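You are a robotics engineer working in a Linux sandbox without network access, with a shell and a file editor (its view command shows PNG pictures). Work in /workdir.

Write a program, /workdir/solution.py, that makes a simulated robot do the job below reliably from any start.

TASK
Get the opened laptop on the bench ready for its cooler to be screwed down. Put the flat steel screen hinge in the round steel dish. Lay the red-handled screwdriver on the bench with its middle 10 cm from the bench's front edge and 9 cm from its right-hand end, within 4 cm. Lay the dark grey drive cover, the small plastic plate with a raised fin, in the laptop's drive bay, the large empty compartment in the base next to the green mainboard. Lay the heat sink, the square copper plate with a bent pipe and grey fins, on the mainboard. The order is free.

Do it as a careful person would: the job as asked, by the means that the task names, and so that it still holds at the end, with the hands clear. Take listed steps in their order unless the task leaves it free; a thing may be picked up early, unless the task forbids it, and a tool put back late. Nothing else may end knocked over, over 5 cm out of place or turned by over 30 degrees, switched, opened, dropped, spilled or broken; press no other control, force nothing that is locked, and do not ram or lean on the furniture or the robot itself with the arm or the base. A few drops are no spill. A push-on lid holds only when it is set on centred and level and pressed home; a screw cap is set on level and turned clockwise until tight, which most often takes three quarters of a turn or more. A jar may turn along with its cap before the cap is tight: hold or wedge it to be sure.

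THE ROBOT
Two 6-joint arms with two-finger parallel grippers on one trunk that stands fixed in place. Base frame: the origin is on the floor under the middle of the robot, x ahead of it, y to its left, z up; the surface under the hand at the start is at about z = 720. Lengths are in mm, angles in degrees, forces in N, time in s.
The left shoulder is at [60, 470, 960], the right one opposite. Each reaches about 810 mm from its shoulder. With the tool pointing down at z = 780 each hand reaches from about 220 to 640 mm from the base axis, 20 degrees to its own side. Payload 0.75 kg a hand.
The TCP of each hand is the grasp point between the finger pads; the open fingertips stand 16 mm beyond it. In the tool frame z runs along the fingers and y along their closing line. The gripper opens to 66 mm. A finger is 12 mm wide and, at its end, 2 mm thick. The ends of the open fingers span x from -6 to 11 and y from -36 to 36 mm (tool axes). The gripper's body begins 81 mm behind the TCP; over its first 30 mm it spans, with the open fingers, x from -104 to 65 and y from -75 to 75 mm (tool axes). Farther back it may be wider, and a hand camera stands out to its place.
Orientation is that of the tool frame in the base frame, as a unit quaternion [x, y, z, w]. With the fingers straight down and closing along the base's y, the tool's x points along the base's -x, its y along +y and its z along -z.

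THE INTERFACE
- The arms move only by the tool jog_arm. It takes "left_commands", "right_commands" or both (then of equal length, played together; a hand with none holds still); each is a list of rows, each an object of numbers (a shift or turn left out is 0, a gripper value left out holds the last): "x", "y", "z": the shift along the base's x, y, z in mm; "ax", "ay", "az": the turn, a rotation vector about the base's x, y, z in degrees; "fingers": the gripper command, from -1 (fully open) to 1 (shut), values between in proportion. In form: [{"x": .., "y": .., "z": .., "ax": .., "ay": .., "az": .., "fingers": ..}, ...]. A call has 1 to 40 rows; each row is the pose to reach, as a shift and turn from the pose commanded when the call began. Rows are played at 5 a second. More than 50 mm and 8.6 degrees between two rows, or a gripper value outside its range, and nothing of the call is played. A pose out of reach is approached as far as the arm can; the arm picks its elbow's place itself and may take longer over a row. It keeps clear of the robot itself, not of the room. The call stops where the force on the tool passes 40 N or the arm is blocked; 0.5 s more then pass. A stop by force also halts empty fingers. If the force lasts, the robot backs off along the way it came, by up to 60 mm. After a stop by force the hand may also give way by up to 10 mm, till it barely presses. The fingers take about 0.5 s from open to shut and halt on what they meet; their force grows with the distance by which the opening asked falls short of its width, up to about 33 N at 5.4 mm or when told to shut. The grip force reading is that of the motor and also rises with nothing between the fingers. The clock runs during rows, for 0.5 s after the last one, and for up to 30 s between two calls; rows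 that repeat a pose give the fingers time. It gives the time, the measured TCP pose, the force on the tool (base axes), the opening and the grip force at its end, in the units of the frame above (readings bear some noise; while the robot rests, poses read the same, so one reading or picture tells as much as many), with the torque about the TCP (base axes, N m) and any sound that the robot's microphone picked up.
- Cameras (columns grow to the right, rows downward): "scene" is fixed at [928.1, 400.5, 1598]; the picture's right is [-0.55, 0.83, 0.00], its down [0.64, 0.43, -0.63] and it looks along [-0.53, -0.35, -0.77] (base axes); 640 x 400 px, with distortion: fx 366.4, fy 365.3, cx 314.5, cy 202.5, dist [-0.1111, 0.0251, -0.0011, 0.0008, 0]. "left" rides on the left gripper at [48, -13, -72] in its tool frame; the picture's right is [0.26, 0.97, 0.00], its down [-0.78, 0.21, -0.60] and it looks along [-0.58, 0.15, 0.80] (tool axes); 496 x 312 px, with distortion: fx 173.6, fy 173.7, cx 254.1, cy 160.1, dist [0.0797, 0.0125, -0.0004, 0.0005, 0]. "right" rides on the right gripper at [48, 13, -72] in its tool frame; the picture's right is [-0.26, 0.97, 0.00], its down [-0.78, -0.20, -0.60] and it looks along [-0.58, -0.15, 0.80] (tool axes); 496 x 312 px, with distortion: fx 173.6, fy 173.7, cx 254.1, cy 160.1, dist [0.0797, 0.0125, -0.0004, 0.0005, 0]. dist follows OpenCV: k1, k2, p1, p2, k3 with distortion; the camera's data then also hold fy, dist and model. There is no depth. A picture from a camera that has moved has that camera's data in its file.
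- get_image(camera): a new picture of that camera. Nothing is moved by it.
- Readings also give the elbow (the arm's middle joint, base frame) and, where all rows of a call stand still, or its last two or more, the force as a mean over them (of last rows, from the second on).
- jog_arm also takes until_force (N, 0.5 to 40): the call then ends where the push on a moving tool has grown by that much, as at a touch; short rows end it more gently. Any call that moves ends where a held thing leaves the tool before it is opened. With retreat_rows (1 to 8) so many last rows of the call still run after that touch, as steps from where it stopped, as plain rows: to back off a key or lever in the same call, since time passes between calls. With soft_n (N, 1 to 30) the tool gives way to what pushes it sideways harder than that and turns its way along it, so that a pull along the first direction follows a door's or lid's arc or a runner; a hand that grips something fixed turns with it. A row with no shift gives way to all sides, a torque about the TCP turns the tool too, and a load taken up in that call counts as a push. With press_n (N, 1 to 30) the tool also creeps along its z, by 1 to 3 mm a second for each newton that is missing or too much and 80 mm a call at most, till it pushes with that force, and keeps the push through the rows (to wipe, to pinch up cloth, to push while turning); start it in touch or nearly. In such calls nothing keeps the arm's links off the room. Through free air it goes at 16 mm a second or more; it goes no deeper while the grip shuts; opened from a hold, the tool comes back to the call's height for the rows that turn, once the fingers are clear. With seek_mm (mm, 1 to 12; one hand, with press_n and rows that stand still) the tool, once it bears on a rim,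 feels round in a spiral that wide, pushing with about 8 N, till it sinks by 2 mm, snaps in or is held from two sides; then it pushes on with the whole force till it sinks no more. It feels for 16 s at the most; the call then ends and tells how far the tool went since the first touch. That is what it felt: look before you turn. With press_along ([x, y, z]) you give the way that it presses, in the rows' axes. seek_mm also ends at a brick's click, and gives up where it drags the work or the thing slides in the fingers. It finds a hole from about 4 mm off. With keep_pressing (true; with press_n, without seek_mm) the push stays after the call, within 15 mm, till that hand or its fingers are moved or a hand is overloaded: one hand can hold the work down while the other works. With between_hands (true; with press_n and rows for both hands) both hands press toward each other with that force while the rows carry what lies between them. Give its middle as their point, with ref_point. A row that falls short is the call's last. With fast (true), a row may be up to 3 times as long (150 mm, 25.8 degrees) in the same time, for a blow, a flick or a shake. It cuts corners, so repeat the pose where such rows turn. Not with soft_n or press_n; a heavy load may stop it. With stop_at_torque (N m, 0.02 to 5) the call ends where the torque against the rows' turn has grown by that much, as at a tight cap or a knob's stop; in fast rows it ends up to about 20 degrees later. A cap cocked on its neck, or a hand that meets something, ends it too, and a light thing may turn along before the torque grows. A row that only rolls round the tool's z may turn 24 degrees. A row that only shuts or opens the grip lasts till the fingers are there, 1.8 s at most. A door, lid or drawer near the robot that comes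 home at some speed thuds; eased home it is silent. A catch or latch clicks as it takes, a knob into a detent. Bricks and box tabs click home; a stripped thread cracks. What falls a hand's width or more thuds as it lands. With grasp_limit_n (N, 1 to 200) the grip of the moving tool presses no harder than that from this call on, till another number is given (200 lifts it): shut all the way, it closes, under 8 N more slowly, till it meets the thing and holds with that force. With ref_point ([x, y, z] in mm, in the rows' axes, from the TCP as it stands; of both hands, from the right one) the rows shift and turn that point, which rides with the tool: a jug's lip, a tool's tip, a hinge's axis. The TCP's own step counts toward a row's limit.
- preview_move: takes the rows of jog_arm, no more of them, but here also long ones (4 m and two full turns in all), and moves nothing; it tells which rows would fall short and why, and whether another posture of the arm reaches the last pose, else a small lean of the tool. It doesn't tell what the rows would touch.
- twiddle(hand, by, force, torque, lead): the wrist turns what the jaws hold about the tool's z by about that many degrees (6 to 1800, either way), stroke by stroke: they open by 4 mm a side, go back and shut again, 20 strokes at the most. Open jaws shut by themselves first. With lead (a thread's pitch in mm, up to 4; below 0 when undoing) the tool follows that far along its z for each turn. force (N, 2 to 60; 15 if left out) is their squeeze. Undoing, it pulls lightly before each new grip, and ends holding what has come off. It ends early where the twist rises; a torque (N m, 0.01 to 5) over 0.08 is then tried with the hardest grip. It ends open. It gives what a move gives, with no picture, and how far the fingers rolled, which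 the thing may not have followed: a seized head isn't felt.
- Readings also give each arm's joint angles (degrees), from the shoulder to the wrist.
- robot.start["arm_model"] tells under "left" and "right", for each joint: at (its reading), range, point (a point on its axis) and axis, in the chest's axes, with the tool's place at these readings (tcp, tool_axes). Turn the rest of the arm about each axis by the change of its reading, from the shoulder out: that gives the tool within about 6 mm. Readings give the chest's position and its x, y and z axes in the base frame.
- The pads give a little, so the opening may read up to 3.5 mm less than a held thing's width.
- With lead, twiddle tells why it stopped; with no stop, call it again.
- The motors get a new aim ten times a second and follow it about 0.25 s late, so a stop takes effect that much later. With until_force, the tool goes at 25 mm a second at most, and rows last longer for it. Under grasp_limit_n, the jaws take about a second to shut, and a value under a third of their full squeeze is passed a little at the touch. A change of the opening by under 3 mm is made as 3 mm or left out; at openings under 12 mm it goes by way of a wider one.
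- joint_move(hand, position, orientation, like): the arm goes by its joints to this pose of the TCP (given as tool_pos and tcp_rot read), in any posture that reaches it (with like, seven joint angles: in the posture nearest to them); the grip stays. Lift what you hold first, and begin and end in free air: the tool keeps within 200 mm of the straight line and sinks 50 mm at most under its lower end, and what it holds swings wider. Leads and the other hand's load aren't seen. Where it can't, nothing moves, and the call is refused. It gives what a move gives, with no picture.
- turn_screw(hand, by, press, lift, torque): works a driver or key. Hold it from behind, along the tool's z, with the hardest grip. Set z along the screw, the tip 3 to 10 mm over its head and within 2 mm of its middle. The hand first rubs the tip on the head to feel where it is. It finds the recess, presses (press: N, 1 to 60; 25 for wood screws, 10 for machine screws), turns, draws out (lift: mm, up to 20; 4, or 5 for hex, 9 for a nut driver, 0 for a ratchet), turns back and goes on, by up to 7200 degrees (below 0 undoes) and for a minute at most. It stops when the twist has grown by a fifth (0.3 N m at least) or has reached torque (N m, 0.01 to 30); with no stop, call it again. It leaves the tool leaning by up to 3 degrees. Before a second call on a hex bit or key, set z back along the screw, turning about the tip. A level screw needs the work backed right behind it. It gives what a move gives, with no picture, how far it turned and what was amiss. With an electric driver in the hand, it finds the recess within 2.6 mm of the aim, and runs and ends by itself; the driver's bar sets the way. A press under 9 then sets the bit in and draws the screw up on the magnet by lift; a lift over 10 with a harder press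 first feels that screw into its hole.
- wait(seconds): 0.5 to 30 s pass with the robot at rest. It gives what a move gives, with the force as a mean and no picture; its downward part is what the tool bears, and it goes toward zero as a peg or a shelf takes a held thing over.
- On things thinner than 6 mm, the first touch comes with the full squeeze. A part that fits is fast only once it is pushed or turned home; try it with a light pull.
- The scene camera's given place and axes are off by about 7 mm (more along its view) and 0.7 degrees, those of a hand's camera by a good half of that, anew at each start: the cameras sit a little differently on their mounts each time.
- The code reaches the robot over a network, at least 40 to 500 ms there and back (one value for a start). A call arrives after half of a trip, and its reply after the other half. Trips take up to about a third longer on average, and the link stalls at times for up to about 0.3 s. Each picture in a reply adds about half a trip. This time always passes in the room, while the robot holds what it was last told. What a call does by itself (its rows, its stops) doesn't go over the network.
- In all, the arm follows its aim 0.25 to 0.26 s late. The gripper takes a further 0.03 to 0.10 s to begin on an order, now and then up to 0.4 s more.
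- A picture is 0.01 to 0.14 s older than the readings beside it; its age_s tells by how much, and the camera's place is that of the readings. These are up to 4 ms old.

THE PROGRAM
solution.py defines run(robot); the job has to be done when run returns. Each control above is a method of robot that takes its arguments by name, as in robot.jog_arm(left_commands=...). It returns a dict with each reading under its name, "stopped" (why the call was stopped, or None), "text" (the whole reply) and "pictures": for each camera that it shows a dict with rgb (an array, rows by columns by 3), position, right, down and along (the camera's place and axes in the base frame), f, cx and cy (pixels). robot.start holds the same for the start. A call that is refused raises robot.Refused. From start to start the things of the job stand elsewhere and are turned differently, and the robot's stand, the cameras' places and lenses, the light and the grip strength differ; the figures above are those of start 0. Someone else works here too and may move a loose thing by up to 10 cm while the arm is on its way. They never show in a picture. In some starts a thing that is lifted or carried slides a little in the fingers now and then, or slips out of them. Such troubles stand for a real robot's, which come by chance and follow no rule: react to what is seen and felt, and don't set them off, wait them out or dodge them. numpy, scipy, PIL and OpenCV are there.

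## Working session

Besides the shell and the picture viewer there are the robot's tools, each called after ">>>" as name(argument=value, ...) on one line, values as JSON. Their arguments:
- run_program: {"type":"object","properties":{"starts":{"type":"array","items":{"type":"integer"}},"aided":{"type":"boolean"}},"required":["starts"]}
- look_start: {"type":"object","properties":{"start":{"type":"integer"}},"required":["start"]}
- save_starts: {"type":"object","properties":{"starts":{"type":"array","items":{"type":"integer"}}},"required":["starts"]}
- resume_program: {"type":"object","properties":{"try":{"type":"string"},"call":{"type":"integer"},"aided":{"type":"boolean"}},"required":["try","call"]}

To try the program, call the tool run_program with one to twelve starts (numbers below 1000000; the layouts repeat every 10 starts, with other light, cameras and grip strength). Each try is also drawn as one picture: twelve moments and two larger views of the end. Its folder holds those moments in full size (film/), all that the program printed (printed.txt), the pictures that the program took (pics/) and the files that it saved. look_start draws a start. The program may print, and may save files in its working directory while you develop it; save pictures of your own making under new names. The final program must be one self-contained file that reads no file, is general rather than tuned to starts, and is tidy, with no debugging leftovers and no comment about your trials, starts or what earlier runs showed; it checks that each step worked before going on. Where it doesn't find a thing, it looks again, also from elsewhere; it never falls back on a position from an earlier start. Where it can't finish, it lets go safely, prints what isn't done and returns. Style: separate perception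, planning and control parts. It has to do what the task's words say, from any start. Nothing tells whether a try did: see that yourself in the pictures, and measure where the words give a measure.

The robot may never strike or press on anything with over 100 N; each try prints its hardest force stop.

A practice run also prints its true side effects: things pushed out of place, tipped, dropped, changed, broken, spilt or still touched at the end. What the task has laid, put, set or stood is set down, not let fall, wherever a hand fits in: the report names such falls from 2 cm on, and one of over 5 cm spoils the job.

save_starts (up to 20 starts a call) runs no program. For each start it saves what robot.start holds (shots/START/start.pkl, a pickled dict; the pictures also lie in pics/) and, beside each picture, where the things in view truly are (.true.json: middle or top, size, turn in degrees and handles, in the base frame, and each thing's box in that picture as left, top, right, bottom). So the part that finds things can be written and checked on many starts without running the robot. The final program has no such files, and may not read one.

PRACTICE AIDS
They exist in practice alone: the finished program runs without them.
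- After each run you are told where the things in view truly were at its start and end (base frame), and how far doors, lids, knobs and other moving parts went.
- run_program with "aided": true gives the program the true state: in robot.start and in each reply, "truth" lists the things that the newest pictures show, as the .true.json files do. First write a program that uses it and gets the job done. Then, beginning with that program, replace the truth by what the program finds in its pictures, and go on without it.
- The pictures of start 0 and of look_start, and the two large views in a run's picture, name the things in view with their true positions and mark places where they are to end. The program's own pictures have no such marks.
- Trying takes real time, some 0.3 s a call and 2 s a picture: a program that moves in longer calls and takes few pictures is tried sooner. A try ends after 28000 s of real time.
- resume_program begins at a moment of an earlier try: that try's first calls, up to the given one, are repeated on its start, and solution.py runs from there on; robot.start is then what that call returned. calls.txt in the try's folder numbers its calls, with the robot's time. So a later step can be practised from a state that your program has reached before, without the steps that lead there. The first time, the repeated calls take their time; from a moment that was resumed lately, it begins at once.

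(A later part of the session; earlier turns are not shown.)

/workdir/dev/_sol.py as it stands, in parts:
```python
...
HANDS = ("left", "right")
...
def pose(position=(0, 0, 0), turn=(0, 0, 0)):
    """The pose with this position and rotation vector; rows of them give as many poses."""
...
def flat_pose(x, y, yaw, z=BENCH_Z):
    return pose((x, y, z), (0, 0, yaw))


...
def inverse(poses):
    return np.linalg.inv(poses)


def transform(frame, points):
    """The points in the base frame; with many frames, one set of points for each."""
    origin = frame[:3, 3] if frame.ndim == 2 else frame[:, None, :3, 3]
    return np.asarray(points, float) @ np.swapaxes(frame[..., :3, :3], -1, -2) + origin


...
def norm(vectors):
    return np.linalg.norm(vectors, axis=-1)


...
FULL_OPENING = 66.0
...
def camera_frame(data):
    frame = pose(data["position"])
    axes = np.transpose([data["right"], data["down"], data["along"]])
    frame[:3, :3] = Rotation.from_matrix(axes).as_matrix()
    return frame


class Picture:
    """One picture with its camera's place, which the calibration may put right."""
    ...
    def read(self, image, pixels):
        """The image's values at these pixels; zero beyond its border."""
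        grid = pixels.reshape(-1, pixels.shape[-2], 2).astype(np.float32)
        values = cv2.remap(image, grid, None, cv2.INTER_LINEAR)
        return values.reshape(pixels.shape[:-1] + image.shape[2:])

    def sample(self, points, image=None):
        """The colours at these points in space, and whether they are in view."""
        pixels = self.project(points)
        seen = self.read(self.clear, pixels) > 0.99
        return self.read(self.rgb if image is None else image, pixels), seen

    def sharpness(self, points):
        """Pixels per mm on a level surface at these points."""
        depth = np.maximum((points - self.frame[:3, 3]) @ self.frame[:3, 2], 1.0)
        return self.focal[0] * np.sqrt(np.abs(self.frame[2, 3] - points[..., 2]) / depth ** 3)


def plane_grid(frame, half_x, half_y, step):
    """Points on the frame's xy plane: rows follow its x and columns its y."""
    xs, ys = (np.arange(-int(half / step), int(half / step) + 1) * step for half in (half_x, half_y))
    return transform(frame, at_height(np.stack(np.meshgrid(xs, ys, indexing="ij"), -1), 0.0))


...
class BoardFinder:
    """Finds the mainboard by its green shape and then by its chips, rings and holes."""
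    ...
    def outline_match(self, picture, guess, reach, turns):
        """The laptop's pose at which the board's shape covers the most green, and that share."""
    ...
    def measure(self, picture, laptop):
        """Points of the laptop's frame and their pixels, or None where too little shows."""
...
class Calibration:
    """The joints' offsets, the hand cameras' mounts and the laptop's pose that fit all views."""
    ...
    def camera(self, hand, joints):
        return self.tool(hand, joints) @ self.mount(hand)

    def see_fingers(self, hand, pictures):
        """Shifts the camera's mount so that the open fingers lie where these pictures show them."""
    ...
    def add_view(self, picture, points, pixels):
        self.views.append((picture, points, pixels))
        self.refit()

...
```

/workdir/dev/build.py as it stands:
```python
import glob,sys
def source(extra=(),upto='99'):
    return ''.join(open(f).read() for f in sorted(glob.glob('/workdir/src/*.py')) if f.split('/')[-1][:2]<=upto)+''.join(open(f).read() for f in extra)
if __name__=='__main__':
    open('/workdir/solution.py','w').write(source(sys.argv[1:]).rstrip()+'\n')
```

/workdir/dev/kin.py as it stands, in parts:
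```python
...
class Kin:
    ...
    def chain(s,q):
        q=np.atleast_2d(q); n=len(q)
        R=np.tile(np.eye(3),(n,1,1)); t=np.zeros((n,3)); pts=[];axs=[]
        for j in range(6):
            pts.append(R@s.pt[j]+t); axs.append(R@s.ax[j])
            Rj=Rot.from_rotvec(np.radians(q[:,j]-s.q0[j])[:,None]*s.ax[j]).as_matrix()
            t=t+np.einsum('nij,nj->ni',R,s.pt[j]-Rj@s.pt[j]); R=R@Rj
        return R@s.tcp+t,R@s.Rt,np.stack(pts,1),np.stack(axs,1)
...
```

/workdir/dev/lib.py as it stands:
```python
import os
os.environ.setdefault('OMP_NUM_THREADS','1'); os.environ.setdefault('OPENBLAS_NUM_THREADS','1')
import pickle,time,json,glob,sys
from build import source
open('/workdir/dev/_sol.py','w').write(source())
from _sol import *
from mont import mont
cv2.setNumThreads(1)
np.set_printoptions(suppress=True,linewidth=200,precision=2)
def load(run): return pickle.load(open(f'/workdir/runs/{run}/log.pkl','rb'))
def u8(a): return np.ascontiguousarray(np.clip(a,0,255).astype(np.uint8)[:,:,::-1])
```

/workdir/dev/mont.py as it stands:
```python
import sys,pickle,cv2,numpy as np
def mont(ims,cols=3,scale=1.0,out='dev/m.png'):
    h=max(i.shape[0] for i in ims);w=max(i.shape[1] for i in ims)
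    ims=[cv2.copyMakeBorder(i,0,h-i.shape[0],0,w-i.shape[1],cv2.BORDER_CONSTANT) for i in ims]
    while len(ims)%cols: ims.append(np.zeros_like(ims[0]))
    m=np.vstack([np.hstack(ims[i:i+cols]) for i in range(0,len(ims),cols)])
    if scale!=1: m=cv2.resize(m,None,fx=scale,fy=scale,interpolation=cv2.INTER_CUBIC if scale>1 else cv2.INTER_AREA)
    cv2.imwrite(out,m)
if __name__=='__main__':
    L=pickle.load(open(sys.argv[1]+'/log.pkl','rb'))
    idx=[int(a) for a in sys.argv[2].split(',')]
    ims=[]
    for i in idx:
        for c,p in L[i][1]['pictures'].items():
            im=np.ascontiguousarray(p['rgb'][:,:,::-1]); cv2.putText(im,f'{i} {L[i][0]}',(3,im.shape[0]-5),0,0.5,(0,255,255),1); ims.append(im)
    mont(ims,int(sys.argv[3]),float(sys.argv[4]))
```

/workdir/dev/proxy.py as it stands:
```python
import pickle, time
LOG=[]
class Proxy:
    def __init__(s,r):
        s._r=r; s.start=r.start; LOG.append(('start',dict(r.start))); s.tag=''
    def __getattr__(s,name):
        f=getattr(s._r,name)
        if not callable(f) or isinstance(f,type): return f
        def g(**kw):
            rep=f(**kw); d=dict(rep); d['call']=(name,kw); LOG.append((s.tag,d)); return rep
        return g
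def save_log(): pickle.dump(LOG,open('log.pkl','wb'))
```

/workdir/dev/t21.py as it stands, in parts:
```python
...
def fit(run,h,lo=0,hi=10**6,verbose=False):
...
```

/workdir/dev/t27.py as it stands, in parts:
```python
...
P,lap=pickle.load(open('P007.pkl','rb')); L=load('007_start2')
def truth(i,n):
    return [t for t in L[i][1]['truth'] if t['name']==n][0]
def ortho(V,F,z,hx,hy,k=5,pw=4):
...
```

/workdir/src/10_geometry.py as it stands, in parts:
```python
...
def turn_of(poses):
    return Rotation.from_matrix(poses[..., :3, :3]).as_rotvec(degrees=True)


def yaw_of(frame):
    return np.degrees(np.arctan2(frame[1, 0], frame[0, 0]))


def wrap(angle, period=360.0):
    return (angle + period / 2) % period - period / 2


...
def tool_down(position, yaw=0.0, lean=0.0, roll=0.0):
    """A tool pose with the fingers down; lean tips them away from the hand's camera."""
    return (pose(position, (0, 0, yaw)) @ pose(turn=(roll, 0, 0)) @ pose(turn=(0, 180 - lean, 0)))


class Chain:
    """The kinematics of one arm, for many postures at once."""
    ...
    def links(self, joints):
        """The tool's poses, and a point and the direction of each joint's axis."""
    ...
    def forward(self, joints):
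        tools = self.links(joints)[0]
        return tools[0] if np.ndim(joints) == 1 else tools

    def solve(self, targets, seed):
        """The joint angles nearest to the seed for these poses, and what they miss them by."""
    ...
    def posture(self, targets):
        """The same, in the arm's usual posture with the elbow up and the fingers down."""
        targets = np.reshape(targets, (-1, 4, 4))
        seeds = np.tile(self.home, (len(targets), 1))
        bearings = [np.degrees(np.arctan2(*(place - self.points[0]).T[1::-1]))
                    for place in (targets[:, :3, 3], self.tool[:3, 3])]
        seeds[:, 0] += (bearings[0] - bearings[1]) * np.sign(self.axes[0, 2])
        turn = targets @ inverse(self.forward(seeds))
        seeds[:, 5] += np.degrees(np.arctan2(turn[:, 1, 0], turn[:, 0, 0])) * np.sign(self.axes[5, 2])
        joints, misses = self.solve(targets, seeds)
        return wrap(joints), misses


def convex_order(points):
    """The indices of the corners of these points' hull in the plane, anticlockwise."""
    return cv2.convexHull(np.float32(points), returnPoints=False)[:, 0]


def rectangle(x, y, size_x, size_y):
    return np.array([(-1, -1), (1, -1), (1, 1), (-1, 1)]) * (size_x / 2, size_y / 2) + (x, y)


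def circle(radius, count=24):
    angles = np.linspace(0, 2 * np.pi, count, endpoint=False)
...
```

View /workdir/dev/m.png

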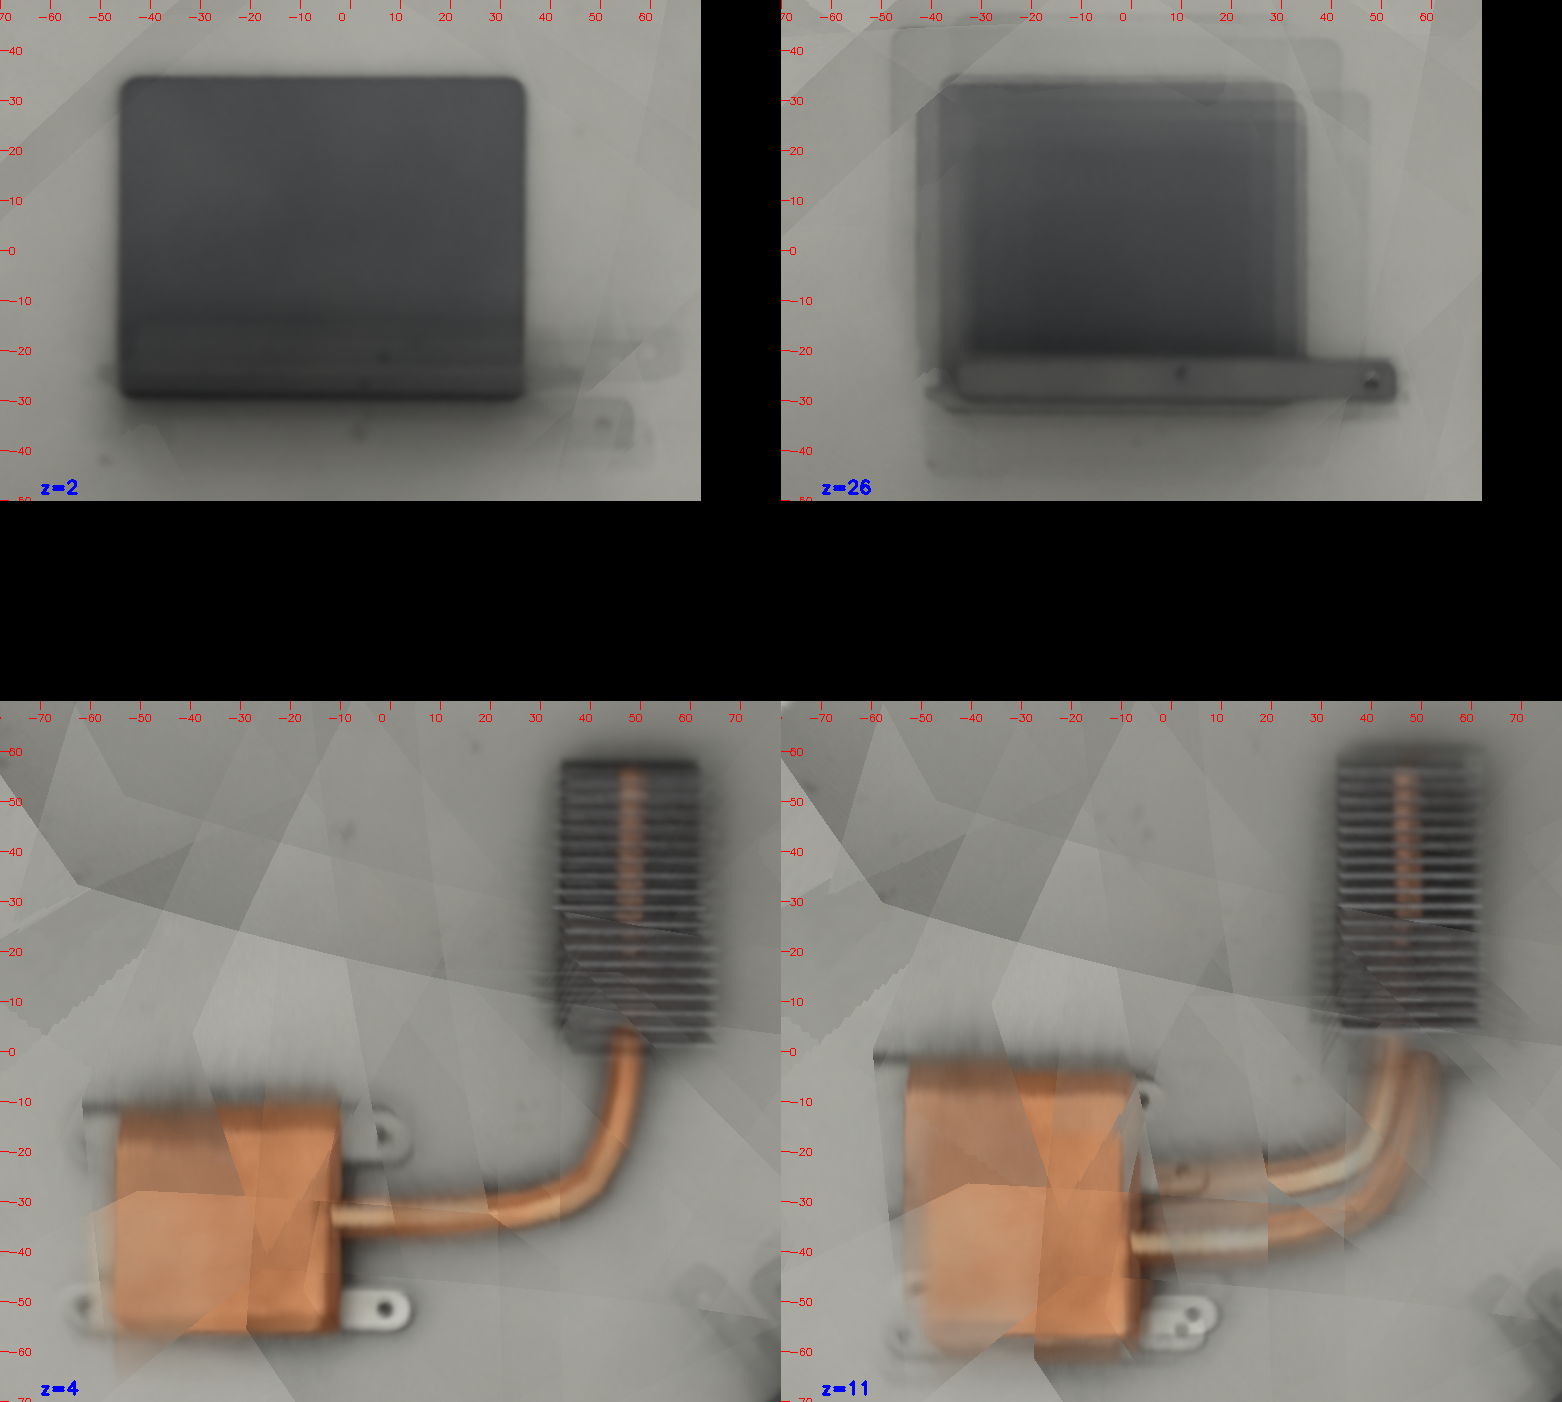

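View /workdir/dev/m0.png

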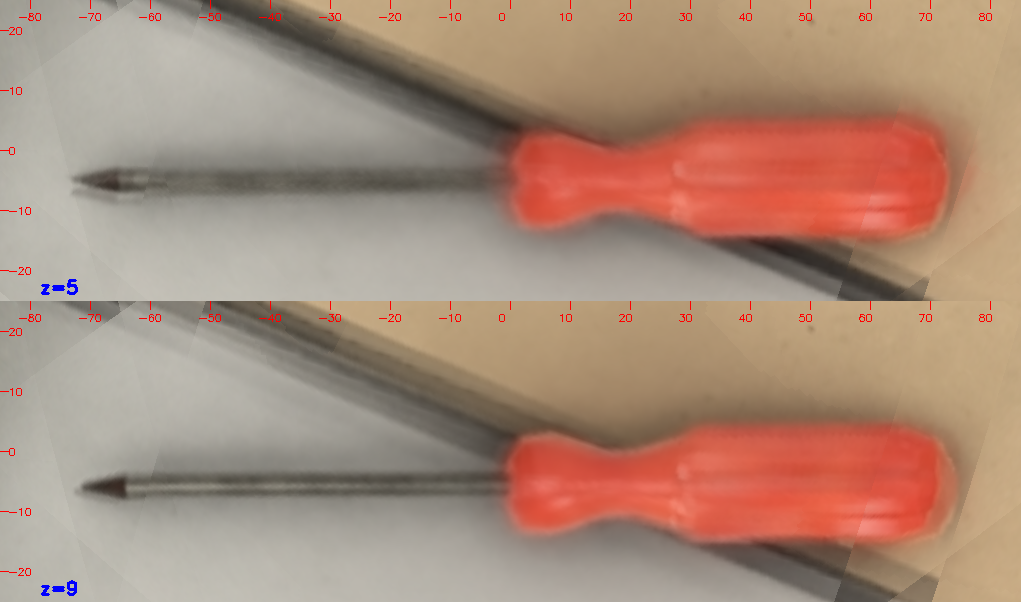

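View /workdir/dev/m1.png

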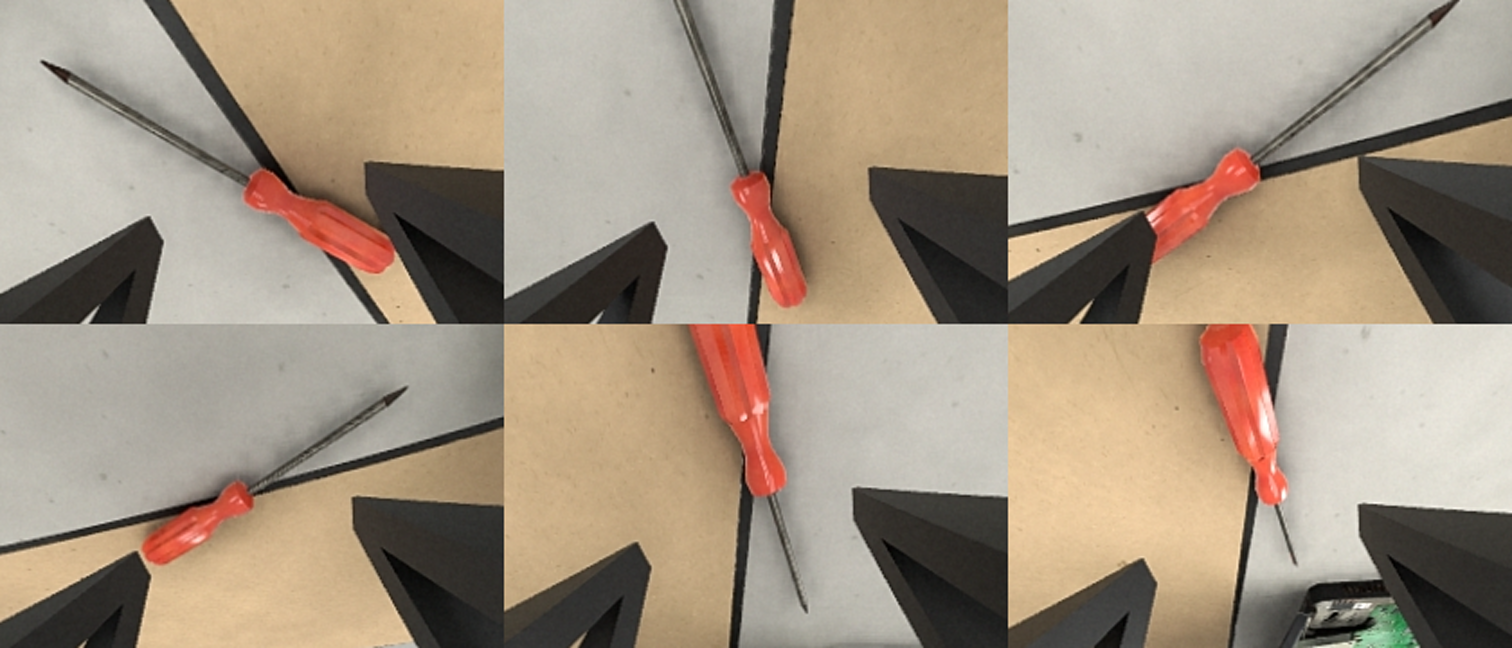

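```bash
cd /workdir/dev; cat > t28.py <<'E'
from t27 import *
t=truth(316,'screw dish'); print(t); F=flat_pose(*t['centre'][:2],0)
V=[p for i,p in P.items() if p.tag in('screw dish','fingers') and p.hand=='right']
ims=[ortho(V,F,z,90,90,3.5,2) for z in (2,42)]
mont(ims,2,1,'m.png')
mont([u8(P[i].rgb) for i in (312,316,323,329,284,128,132,121,56)],3,1,'m0.png')
E
python3 t28.py
```

```text
{'name': 'screw dish', 'centre': [290.0, -262.0, 741.0], 'size': [150.0, 146.0, 42.0], 'yaw': 14.0, 'tilt': 0, 'foot_top_z': [720.0, 762.0]}
```

View /workdir/dev/m.png

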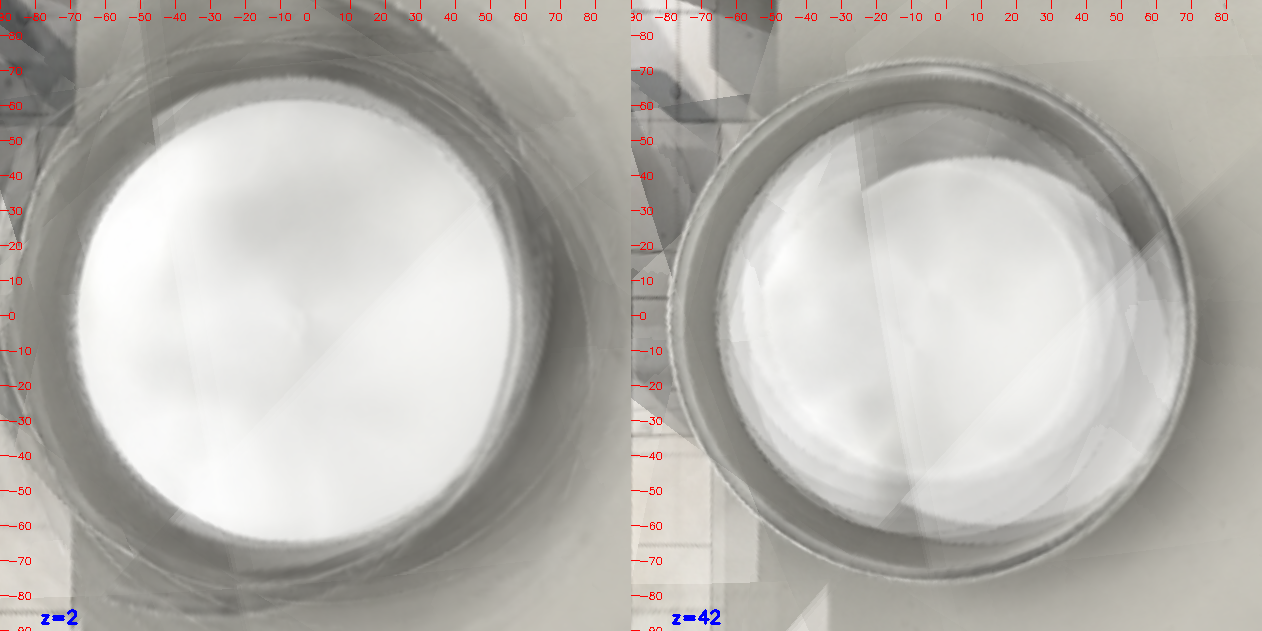

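View /workdir/dev/m0.png

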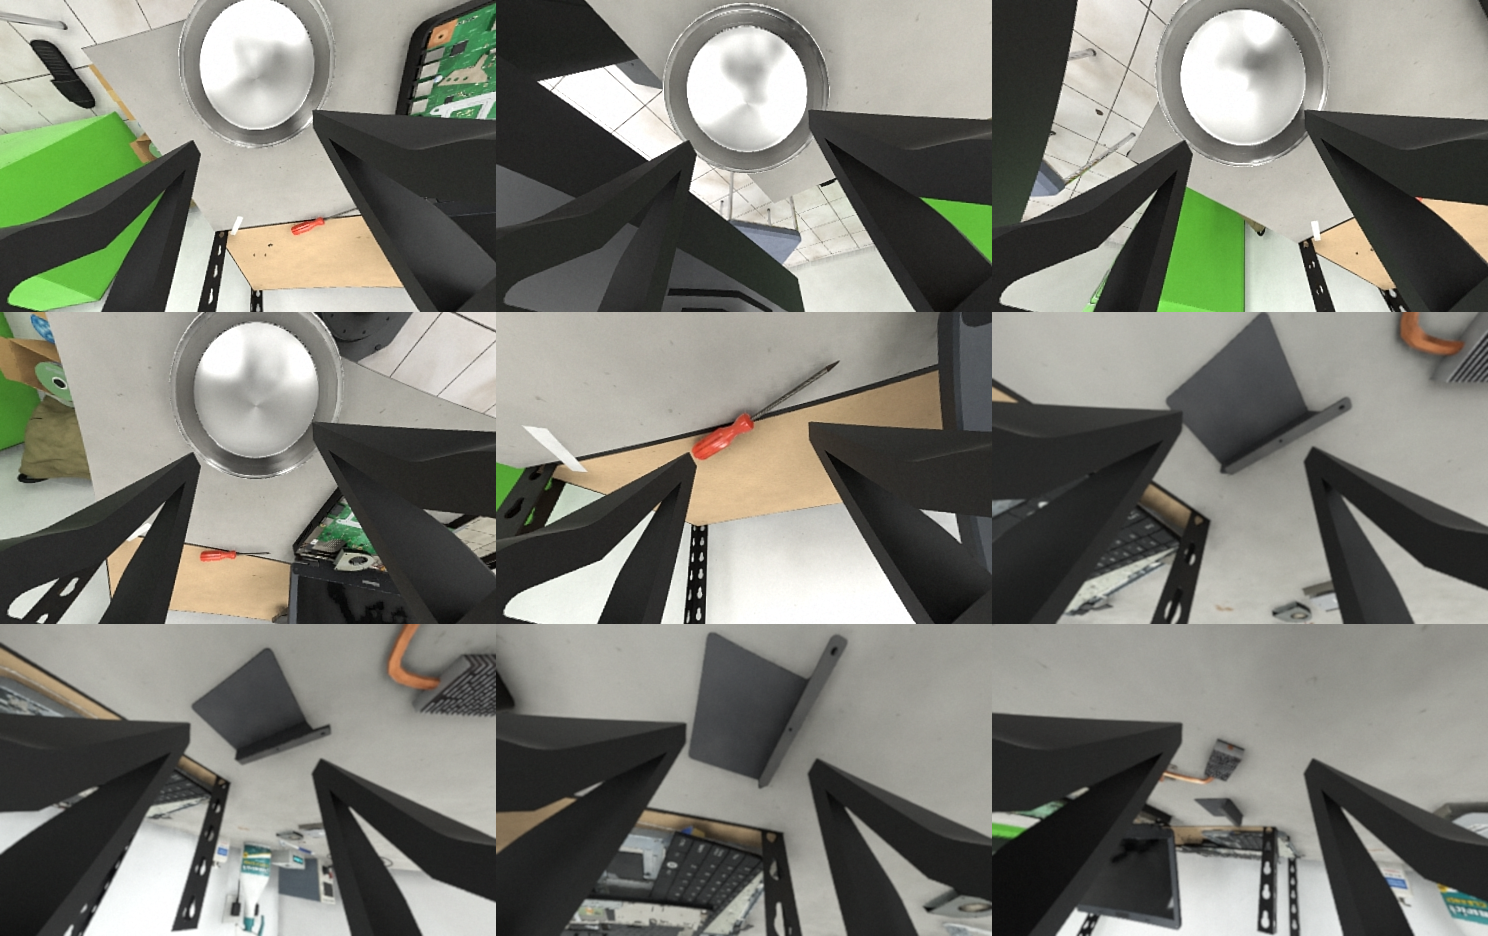

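```bash
cd /workdir/dev; cat > t29.py <<'E'
from t27 import *
def ray(p,u):
    K=np.array([[p.focal[0],0,p.centre[0]],[0,p.focal[1],p.centre[1]],[0,0,1]])
    n=cv2.undistortPointsIter(np.array([[u]],float),K,p.dist,None,None,(3,50,1e-8))[0,0]
    return p.frame[:3,3],p.frame[:3,:3]@np.r_[n,1]
def onz(p,u,z=720):
    o,d=ray(p,u); return o+d*(z-o[2])/d[2]
def top(p,u,xy):
    o,d=ray(p,u); t=(np.array(xy)-o[:2])@d[:2]/(d[:2]@d[:2]); return o+d*t
il=inverse(lap)
b=onz(P[132],(228,160)); print('left post base',transform(il,b),transform(il,onz(P[132],(210,160))),'top',transform(il,top(P[132],(196,305),b[:2])))
print(transform(il,onz(P[121],(784-496,834-624))),transform(il,onz(P[121],(762-496,832-624))))
b=onz(P[56],(1276-992,828-624)); print(transform(il,b),transform(il,top(P[56],(1274-992,933-624),b[:2])))
b=onz(P[312],(217,231)); print('right post',transform(il,b),transform(il,onz(P[312],(228,230))))
b=onz(P[224],((1184-794)/1.6,(838-499)/1.6)); print(transform(il,b),transform(il,top(P[224],((1188-794)/1.6,(945-499)/1.6),b[:2])))
print('corner',transform(il,onz(P[312],(81,47))))
V=[p for i,p in P.items() if i<290 or i>311]
g=plane_grid(lap@pose((90,0,0)),330,640,1.0)[::-1,::-1]
best=np.zeros(g.shape[:2]); im=np.zeros(g.shape)
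for p in V:
    c,s=p.sample(g); d=g-p.frame[:3,3]; w=s*(-d[...,2]/norm(d))**2*p.sharpness(g)**0.5*((d@p.frame[:3,2])>20); m=w>best; im[m]=c[m]; best=np.maximum(best,w)
im=u8(im)
for x in range(-200,401,100): r=420-x; cv2.line(im,(0,r),(12,r),(0,0,255)); cv2.putText(im,str(x),(12,r+4),0,0.45,(0,0,255))
for y in range(-600,601,100): c=640-y; cv2.line(im,(c,0),(c,12),(0,0,255)); cv2.putText(im,str(y),(c-15,25),0,0.45,(0,0,255))
cv2.imwrite('m.png',im)
E
python3 t29.py; python3 - <<'E'
import json,glob
for s in range(10):
    T={}
    for f in glob.glob(f'/workdir/shots/{s}/pics/*.true.json'):
        for t in json.load(open(f))['things']: T[t['name']]=t
    l=T['opened laptop']['centre']
    print(s,l[:2],*[(n.split()[-1],int(T[n]['centre'][0]-l[0]),int(T[n]['centre'][1]-l[1]),int(T[n]['yaw'])) if n in T else n+'?' for n in ('screw dish','red screwdriver','copper heat sink','grey drive cover')])
E
```

```text
left post base [200.65 387.95   0.  ] [228.59 372.96   0.  ] top [198.64 390.69 175.72]
[194.7 389.    0. ] [198.75 362.96   0.  ]
[202.42 384.51   0.  ] [202.1  383.12 171.13]
right post [ 187.94 -499.62    0.  ] [ 190.23 -473.49    0.  ]
[ 192.22 -479.29    0.  ] [ 187.5  -483.17  168.62]
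corner [-176.27 -505.22    0.  ]
0 [451.0, 70.0] ('dish', -66, -397, 144) ('screwdriver', 133, -267, -157) ('sink', -42, 297, -66) ('cover', 120, 370, -121)
1 [451.0, 70.0] ('dish', -68, -399, -164) ('screwdriver', 107, -242, -38) ('sink', -44, 285, 102) ('cover', 116, 353, -107)
2 [401.0, 70.0] ('dish', -111, -332, 14) ('screwdriver', 184, -264, -67) ('sink', -82, 412, 45) ('cover', 74, 309, 175)
3 [501.0, 70.0] ('dish', -37, -283, -158) ('screwdriver', 145, -264, -173) ('sink', -63, 293, -87) ('cover', 108, 249, 52)
4 [451.0, 70.0] ('dish', -70, -269, -94) ('screwdriver', 126, -329, 95) ('sink', -68, 376, 2) ('cover', 108, 239, -88)
5 [501.0, 120.0] ('dish', -106, -269, 9) ('screwdriver', 111, -257, -108) ('sink', -67, 257, 1) ('cover', 68, 381, -176)
6 [501.0, 120.0] ('dish', -122, -258, 1) ('screwdriver', 124, -257, -131) ('sink', -112, 357, -77) ('cover', 94, 358, 111)
7 [501.0, 70.0] ('dish', -50, -395, 168) ('screwdriver', 119, -321, 64) ('sink', -101, 337, -62) ('cover', 116, 318, -137)
8 [451.0, 120.0] ('dish', -74, -312, -93) ('screwdriver', 87, -244, -38) ('sink', -35, 251, -90) ('cover', 18, 385, -148)
9 [451.0, 170.0] ('dish', -95, -306, -56) ('screwdriver', 140, -308, 167) ('sink', -49, 381, -86) ('cover', 97, 255, -7)
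```

View /workdir/dev/m.png

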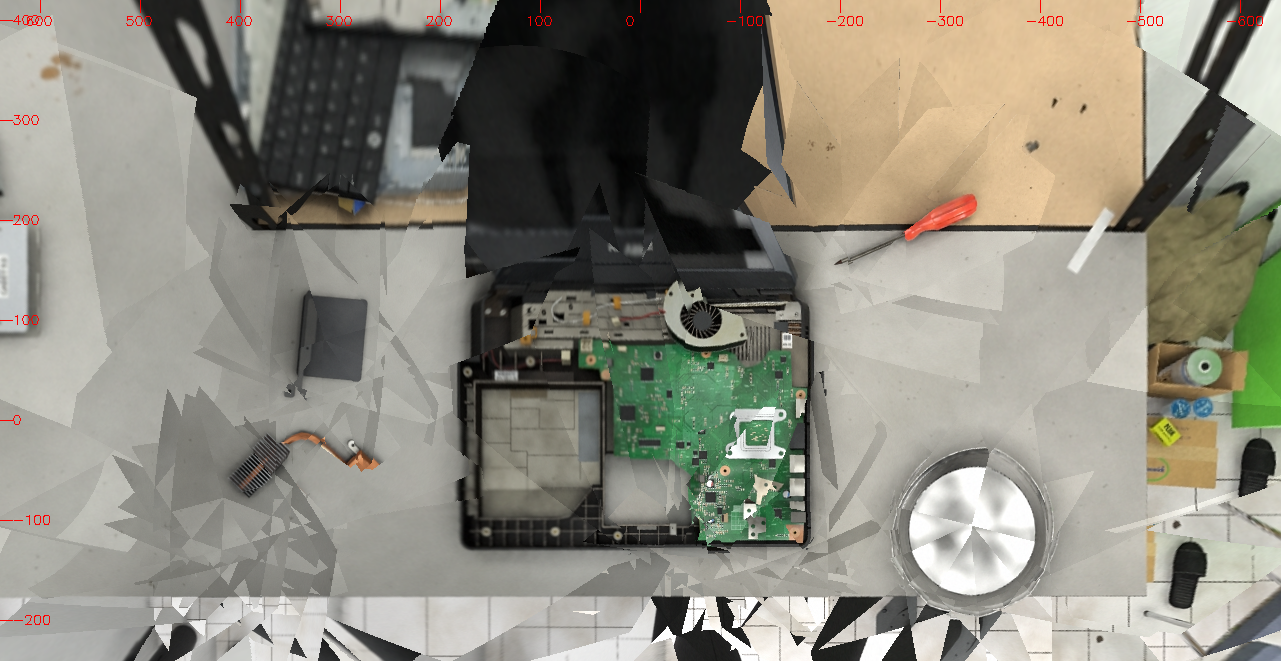

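```bash
cd /workdir; cat > src/60_arm.py <<'E'
# ======================================================================================
# Control
# ======================================================================================

class Link:
    """The robot's calls, with its newest readings."""

    def __init__(self, robot):
        self.robot, self.readings = robot, robot.start

    def call(self, name, **arguments):
        reply = getattr(self.robot, name)(**arguments)
        if "left_tool_pos" in reply:
            self.readings = reply
        return reply

    def tool(self, hand):
        frame = pose(self.readings[hand + "_tool_pos"])
        frame[:3, :3] = Rotation.from_quat(self.readings[hand + "_tcp_rot"]).as_matrix()
        return frame


class Arm:
    """Moves one hand to true poses; each joint's command leads by its sag and its friction's play."""

    PLAY = np.array([0.15, 0.45, 0.45, 0.15, 0.24, 0.2])
    PLAY_PER_LEVER = np.array([0, 0.0011, 0, 0, 0, 0])
    SAG_PER_LEVER = 0.0024
    STILL = np.array([0.04, 0.05, 0.06, 0.12, 0.12, 0.3])

    def __init__(self, link, hand, calibration):
        self.link, self.hand, self.calibration = link, hand, calibration
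        self.chain = calibration.chains[hand]
        self.lead = np.zeros(6)

    @property
    def readings(self):
        angles = np.array(self.link.readings[self.hand + "_joint angles"])[Chain.MOVING]
        return self.chain.solve(self.link.tool(self.hand), angles)[0][0]

    @property
    def joints(self):
        return self.readings + self.calibration.offsets(self.hand)

    @property
    def tool(self):
        return self.chain.forward(self.joints)

    @property
    def opening(self):
        return self.link.readings[self.hand + "_gripper_width"]

    def sag_and_play(self, joints):
        tools, points, axes = self.chain.links(joints)
        hand = tools[0, :3, 3] - 100 * tools[0, :3, 2]
        levers = (np.cross(hand - points[0], (0, 0, -1)) * axes[0]).sum(1)
        return self.SAG_PER_LEVER * levers, self.PLAY + self.PLAY_PER_LEVER * np.abs(levers)

    def follow(self, path, opening=None, touching=False):
        """Plays a path of joint angles; returns why it was stopped, if it was."""
        offsets = self.calibration.offsets(self.hand)
        for part in np.array_split(path - offsets, (len(path) - 1) // 24 + 1):
            last, lead = self.readings, self.lead
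            commands = [last + lead - self.sag_and_play(last)[0]]
            for joints in part:
                sag, play = self.sag_and_play(joints)
                moving = np.abs(joints - last) > self.STILL
                lead = np.where(moving, play * np.sign(joints - last), np.clip(lead, -play, play))
                last = np.where(moving, joints, last)
                commands.append(last + lead - sag)
            reply = self.link.call("jog_arm", **{self.hand + "_commands": self.rows(commands, opening)})
            self.lead = last + lead - self.readings
            if reply["stopped"]:
                self.lead = np.zeros(6)
                return reply["stopped"]
            if not touching:
                self.lead = np.clip(self.lead, -play, play)
        return None

    def rows(self, commands, opening):
        tools = self.chain.forward(commands)
        sizes = np.maximum(norm(np.diff(tools[:, :3, 3], axis=0)) / 48,
                           norm(turn_of(tools[1:] @ inverse(tools[:-1]))) / 8.3)
        finer = np.vstack([np.linspace(a, b, int(size) + 2)[1:]
                           for a, b, size in zip(commands, commands[1:], sizes)])
        targets = self.chain.forward(finer)
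        changes = np.hstack([targets[:, :3, 3] - tools[0, :3, 3], turn_of(targets @ inverse(tools[0]))])
        rows = [dict(zip(("x", "y", "z", "ax", "ay", "az"), change)) for change in changes.tolist()]
        if opening is not None:
            for row in rows:
                row["fingers"] = self.finger_command(opening)
        return rows

    @staticmethod
    def finger_command(opening):
        return float(np.clip(1 - 2 * opening / FULL_OPENING, -1, 1))

    def move(self, target, step=30.0, **options):
        """Goes along a straight line to a pose that is near, without a change of posture."""
        joints = self.joints
        return self.follow(self.chain.line(joints, self.chain.solve(target, joints)[0][0], step), **options)

    def miss(self, target):
        """How far the hand is from a pose; a degree counts as a millimetre."""
        tool = self.tool
        return max(norm(tool[:3, 3] - target[:3, 3]), norm(turn_of(tool @ inverse(target))))

    def settle(self, target, tolerance=1.2, tries=3):
        for _ in range(tries):
            if self.miss(target) < tolerance or self.move(target):
                break
        return self.miss(target)

    def set_fingers(self, opening, seconds=0.4, **options):
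        rows = [{"fingers": self.finger_command(opening)}] * int(round(5 * seconds))
        self.link.call("jog_arm", **{self.hand + "_commands": rows}, **options)
        return self.opening


E
python3 - <<'E'
s=open('/workdir/src/10_geometry.py').read()
s=s.replace('''        return wrap(joints), misses
''','''        return wrap(joints), misses

    def line(self, start, end, step):
        """Postures on the way: the TCP goes straight and eases in, the hand turns with the joints."""
        first, last = self.forward([start, end])[:, :3, 3]
        count = int(1.25 * max(norm(last - first) / step, np.abs(end - start).max() / 7)) + 1
        shares = np.arange(1, count + 1)[:, None] / count
        shares = (shares + np.sin(shares * np.pi / 2) ** 2) / 2
        seeds = start + shares * (end - start)
        poses = self.forward(seeds)
        poses[:, :3, 3] = first + shares * (last - first)
        return self.solve(poses, seeds)[0]
''')
open('/workdir/src/10_geometry.py','w').write(s)
E
cat > dev/x2.py <<'E'
def run(robot):
    robot=Proxy(robot)
    try: go(robot)
    finally: save_log()
def go(robot):
    link=Link(robot); st=robot.start
    chains={h:Chain(st['arm_model'][h],st['chest position']) for h in HANDS}
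    mounts={h:inverse(link.tool(h))@camera_frame(st['pictures'][h]) for h in HANDS}
    B=BoardFinder()
    lap,sc=B.outline_match(Picture(st['pictures']['scene']),flat_pose(450,100,0),200,np.arange(-20,21,2))
    cal=Calibration(chains,mounts,lap)
    arms={h:Arm(link,h,cal) for h in HANDS}
    errs=[]
    def snap(h,tag):
        robot.tag=tag
        a=arms[h]; d=link.call('get_image',camera=h)['pictures'][h]
        q=a.chain.solve(camera_frame(d)@inverse(mounts[h]),a.readings)[0][0]
        p=Picture(d,h,q); p.frame=cal.camera(h,q)
        LOG[-1][1].update(q=q,opening=a.opening,frame=p.frame,tools={k:arms[k].tool for k in HANDS},joints={k:arms[k].joints for k in HANDS})
        return p
    def mv(h,t,n=2):
        a=arms[h]; s=a.follow(a.chain.line(a.joints,a.chain.posture(t)[0][0],35)); e=[a.miss(t)]
        if s: print('stop',s)
        for k in range(n):
            if e[-1]>0.8: a.move(t); e.append(a.miss(t))
        errs.append(e)
    for h,sg in (('left',1),('right',-1)):
        o='right' if h=='left' else 'left'
        mv(o,tool_down((380,-sg*400,950)),0); ps=[]
        for (x,y,z,yaw,lean) in [(-60,-20,170,0,0),(-50,0,120,-50,0),(-70,-40,100,50,8),(-60,30,150,20,-8),(-80,-60,90,-20,0),(-40,-10,110,-80*sg,5)]:
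            if h=='right': y=-90-y*0.7
            else: y+=20
            t=cal.laptop@tool_down((x,y,z),yaw,lean)
            mv(h,t); p=snap(h,'cal'); ps.append(p)
            if len(ps)<4: cal.see_fingers(h,ps)
            p.frame=cal.camera(h,p.joints); r=B.measure(p,cal.laptop)
            if r is None: print('no board'); continue
            cal.add_view(p,*r)
        print(cal.errors[h].round(1),cal.laptop[:2,3].round(1),round(yaw_of(cal.laptop),2))
    for k in range(3): print('move err',k,np.percentile([e[min(k,len(e)-1)] for e in errs],[50,90,100]).round(1))
    print([list(np.round(e,1)) for e in errs])
    mv('right',tool_down((400,-120,900),0),1)
    mv('left',tool_down((380,330,960),-90,30),1)
    for lean,z in ((50,1100),(62,1030)):
        mv('left',tool_down((400,130,z),-90,lean),1)
        for yaw in (-130,-90,-45,0,45,90,135,180):
            mv('right',tool_down((400,-120,880),yaw if lean==50 else 50-yaw),0); snap('left','grip')
    LOG[0][1]['cal']=(cal.errors,cal.laptop,cal.mounts)
E
cd dev; python3 build.py proxy.py x2.py; cat > t30.py <<'E'
from lib import *
st=pickle.load(open('../shots/0/start.pkl','rb'))
ch={h:Chain(st['arm_model'][h],st['chest position']) for h in HANDS}
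for lean,z in ((30,960),(50,1100),(62,1030)): print(ch['left'].posture(tool_down((400,130,z),-90,lean)))
for yaw in (-130,180): print(ch['right'].posture(tool_down((400,-120,880),yaw)))
E
python3 t30.py
```

```text
(array([[ 35.25,  14.81,  95.01,  29.62,  55.61, -68.64]]), array([0.]))
(array([[ 28.83,   5.73,  88.86,  47.63,  65.2 , -74.19]]), array([0.]))
(array([[  25.72,    8.69,  105.65,   71.21,   57.13, -102.26]]), array([0.]))
(array([[ 45.82,  31.35,  79.21,   0.  ,  69.4 , 175.77]]), array([0.]))
(array([[  45.83,   31.36,   79.19,   -0.04,   69.42, -134.21]]), array([0.]))
```

```bash
cd /workdir/dev; sed -i 's/for yaw in (-130,-90,-45,0,45,90,135,180)/for yaw in (-115,-90,-45,0,45,90,135,180)/; s/else 50-yaw/else 68-yaw/' x2.py; python3 build.py proxy.py x2.py
```

```text
(no output)
```

>>> run_program(starts=[0], aided=true)

```text
start 0: the program ran to its end; ended at 126 s after 85 calls; force stops 0; side effects: none; picture: runs/008_start0/film.png
truly, at the start (base frame, mm): steel screen hinge middle [365.0, -55.0, 739.0], turned -90.0 degrees; screw dish middle [385.0, -327.0, 741.0], turned 144.0 degrees; red screwdriver middle [584.0, -197.0, 729.0], turned -157.0 degrees; repair bench top [638.0, 383.0, 720.0], turned -90.0 degrees; grey drive cover middle [571.0, 440.0, 733.0], turned -121.0 degrees; laptop drive bay top [433.0, 168.0, 723.0], turned -90.0 degrees; copper heat sink middle [409.0, 367.0, 725.0], turned -66.0 degrees; green mainboard middle [424.0, 18.0, 734.0], turned -90.0 degrees; silver fan rotor middle [532.0, 13.0, 743.0], turned to 0.0 degrees (shut 0.0, open 360.0); silver blower fan middle [538.0, 13.0, 742.0], turned -76.0 degrees; opened laptop middle [451.0, 70.0, 731.0], turned -90.0 degrees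; laptop screen lid middle [641.0, 69.0, 835.0], turned to 124.0 degrees (shut 0.0, open 124.0)
truly, at the end (base frame, mm): steel screen hinge middle [365.0, -55.0, 739.0], turned -90.0 degrees; screw dish middle [385.0, -327.0, 741.0], turned 144.0 degrees; red screwdriver middle [584.0, -197.0, 729.0], turned -157.0 degrees; repair bench top [638.0, 383.0, 720.0], turned -90.0 degrees; grey drive cover middle [571.0, 440.0, 733.0], turned -121.0 degrees; laptop drive bay top [433.0, 168.0, 723.0], turned -90.0 degrees; copper heat sink middle [409.0, 367.0, 725.0], turned -66.0 degrees; green mainboard middle [424.0, 18.0, 734.0], turned -90.0 degrees; silver fan rotor middle [532.0, 13.0, 743.0], turned to 0.0 degrees (shut 0.0, open 360.0); silver blower fan middle [538.0, 13.0, 742.0], turned -76.0 degrees; opened laptop middle [451.0, 70.0, 731.0], turned -90.0 degrees; laptop screen lid middle [641.0, 69.0, 835.0], turned to 124.0 degrees (shut 0.0, open 124.0); white ribbon cable middle [632.0, -381.0, 721.0], its own corners [[598.0, -367.0, 720.0], [659.0, -405.0, 720.0], [666.0, -395.0, 720.0], [605.0, -357.0, 720.0]], 100% lying open; white antenna wire middle [694.0, 254.0, 721.0]
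truly, parts that move: silver fan rotor turns from 0 (shut) to 360 (open) degrees: 0 at the start, 0 to 0 on the way, 0 at the end; laptop screen lid turns from 0 (shut) to 124 (open) degrees: 124 at the start, 124 to 124 on the way, 124 at the end; mainboard start button slides from 0 (shut) to 1 (open) mm: -0 at the start, -0 to -0 on the way, -0 at the end
[-0.   0.3 -0.1 -4.6  0.9  1.2  0.   0.  -0.1 -0.2 -0.2 -0. ] [458.3  83.6] 1.45
[ 0.5  0.2 -0.3 -0.3 -0.  -0.3  0.   0.1  0.1  0.2 -0.2 -0. ] [448.8  74.1] 0.34
move err 0 [2.6 4.7 5.9]
move err 1 [1.1 3.9 4.9]
move err 2 [1.1 4.6 5.5]
[[np.float64(3.4)], [np.float64(1.1), np.float64(3.1), np.float64(4.1)], [np.float64(3.8), np.float64(0.4)], [np.float64(4.3), np.float64(1.5), np.float64(1.0)], [np.float64(0.8), np.float64(0.7)], [np.float64(3.8), np.float64(2.1), np.float64(2.3)], [np.float64(5.9), np.float64(1.1), np.float64(1.4)], [np.float64(4.9)], [np.float64(1.5), np.float64(1.1), np.float64(5.5)], [np.float64(2.3), np.float64(0.4)], [np.float64(1.8), np.float64(0.8), np.float64(1.3)], [np.float64(2.8), np.float64(1.1), np.float64(1.0)], [np.float64(1.4), np.float64(4.1), np.float64(0.3)], [np.float64(0.8)]]
```

```bash
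cd /workdir/dev; cat > t31.py <<'E'
from lib import *
L=load('008_start0')
G=[i for i,(t,r) in enumerate(L) if t=='grip' and 'q' in r]; print(G)
mont([u8(L[i][1]['pictures']['left']['rgb'])[:200,60:440] for i in G],4,1,'m.png')
E
python3 t31.py; cat > t32.py <<'E'
from t21 import *
for h in HANDS: fit('008_start0',h,0,50,True)
E
python3 t32.py
```

```text
[53, 55, 57, 59, 61, 63, 65, 67, 71, 73, 75, 77, 79, 81, 83, 85]
008_start0 l 19 d0 [ 0.02 -0.94 -0.18 -0.02 -0.05  0.1 ] play [ 0.17  0.66  0.31 -0.1   0.23  0.19] load [0.63 0.36] sag [1.68 0.78 0.75] rms [0.1  0.13 0.19 0.16 0.19 0.13]
2 8 [-0.06  0.29  0.09  0.01 -0.54 -0.02] [0.93 0.44]
3 1 [-0.07 -0.16  0.1   0.1  -0.2  -0.09] [0.92 0.45]
4 1 [-0.03  0.08 -0.24  0.1   0.22 -0.02] [0.92 0.44]
6 10 [ 0.12 -0.01 -0.1  -0.16 -0.02  0.11] [0.87 0.42]
7 1 [-0.09  0.12 -0.1  -0.    0.3   0.13] [0.88 0.43]
9 20 [-0.   -0.19  0.28 -0.01 -0.28  0.21] [0.93 0.42]
10 1 [ 0.17  0.09 -0.42 -0.16  0.13 -0.03] [0.92 0.43]
11 1 [ 0.09 -0.   -0.04 -0.32 -0.05  0.02] [0.92 0.42]
13 9 [ 0.15  0.1  -0.19  0.05  0.03  0.07] [0.83 0.42]
14 1 [ 0.    0.04 -0.08  0.05  0.05  0.01] [0.83 0.42]
16 8 [ 0.05  0.14 -0.23 -0.22  0.23 -0.08] [0.94 0.42]
17 1 [-0.1  -0.08  0.2  -0.03  0.01  0.16] [0.94 0.42]
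18 1 [-0.03 -0.01  0.29  0.21 -0.08  0.  ] [0.94 0.43]
20 13 [ 0.06 -0.31  0.13 -0.09  0.09  0.33] [0.88 0.42]
21 1 [ 0.04 -0.07 -0.13  0.13  0.   -0.05] [0.88 0.43]
22 1 [ 0.1   0.09 -0.28 -0.03  0.18  0.18] [0.89 0.42]
24 13 [-0.26 -0.03  0.03 -0.17  0.04 -0.08] [0.51 0.42]
48 20 [-0.01 -0.06  0.07  0.36 -0.02 -0.26] [0.5  0.42]
49 1 [ 0.   -0.02  0.02  0.19 -0.01 -0.09] [0.5  0.42]
008_start0 r 18 d0 [ 0.04 -0.98  0.15 -0.08 -0.17  0.06] play [0.21 0.17 0.24 0.18 0.54 0.26] load [1.29 1.06] sag [1.72 0.14 0.09] rms [0.07 0.25 0.5  0.12 0.33 0.13]
1 11 [-0.18  0.08 -0.47  0.01  0.51 -0.1 ] [0.52 0.41]
25 16 [ 0.03  0.44 -1.17 -0.29  0.53 -0.09] [1.03 0.45]
26 1 [ 0.04  0.03 -0.24 -0.14  0.01  0.01] [1.03 0.45]
27 1 [-0.05 -0.29 -0.6  -0.07  0.41 -0.25] [1.02 0.45]
29 9 [-0.02 -0.27  0.61  0.   -0.5   0.12] [0.98 0.45]
30 1 [-0.   -0.02  0.17  0.04 -0.08  0.04] [0.98 0.45]
32 18 [ 0.07 -0.03  0.35 -0.15 -0.25  0.12] [0.97 0.45]
33 1 [-0.01 -0.16  0.5  -0.1  -0.37  0.21] [0.97 0.45]
34 1 [ 0.   -0.03  0.11  0.07 -0.17 -0.07] [0.97 0.45]
36 7 [ 0.03 -0.13  0.22  0.01 -0.41 -0.18] [0.98 0.44]
37 1 [-0.02  0.27 -0.42  0.11 -0.1   0.01] [0.98 0.44]
38 1 [ 0.06 -0.17  0.26 -0.11 -0.52 -0.03] [0.98 0.44]
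40 9 [-0.04 -0.38  0.8  -0.02 -0.29 -0.02] [1.03 0.45]
41 1 [ 0.07 -0.01 -0.45 -0.14  0.22  0.11] [1.02 0.45]
42 1 [ 0.05  0.67 -0.71  0.07  0.07  0.2 ] [1.02 0.45]
44 20 [ 0.14  0.16 -0.23 -0.26  0.16 -0.01] [0.98 0.45]
46 14 [ 0.13  0.1  -0.18  0.08 -0.26  0.03] [0.83 0.43]
47 1 [-0.02  0.14 -0.16 -0.01 -0.37 -0.21] [0.82 0.43]
```

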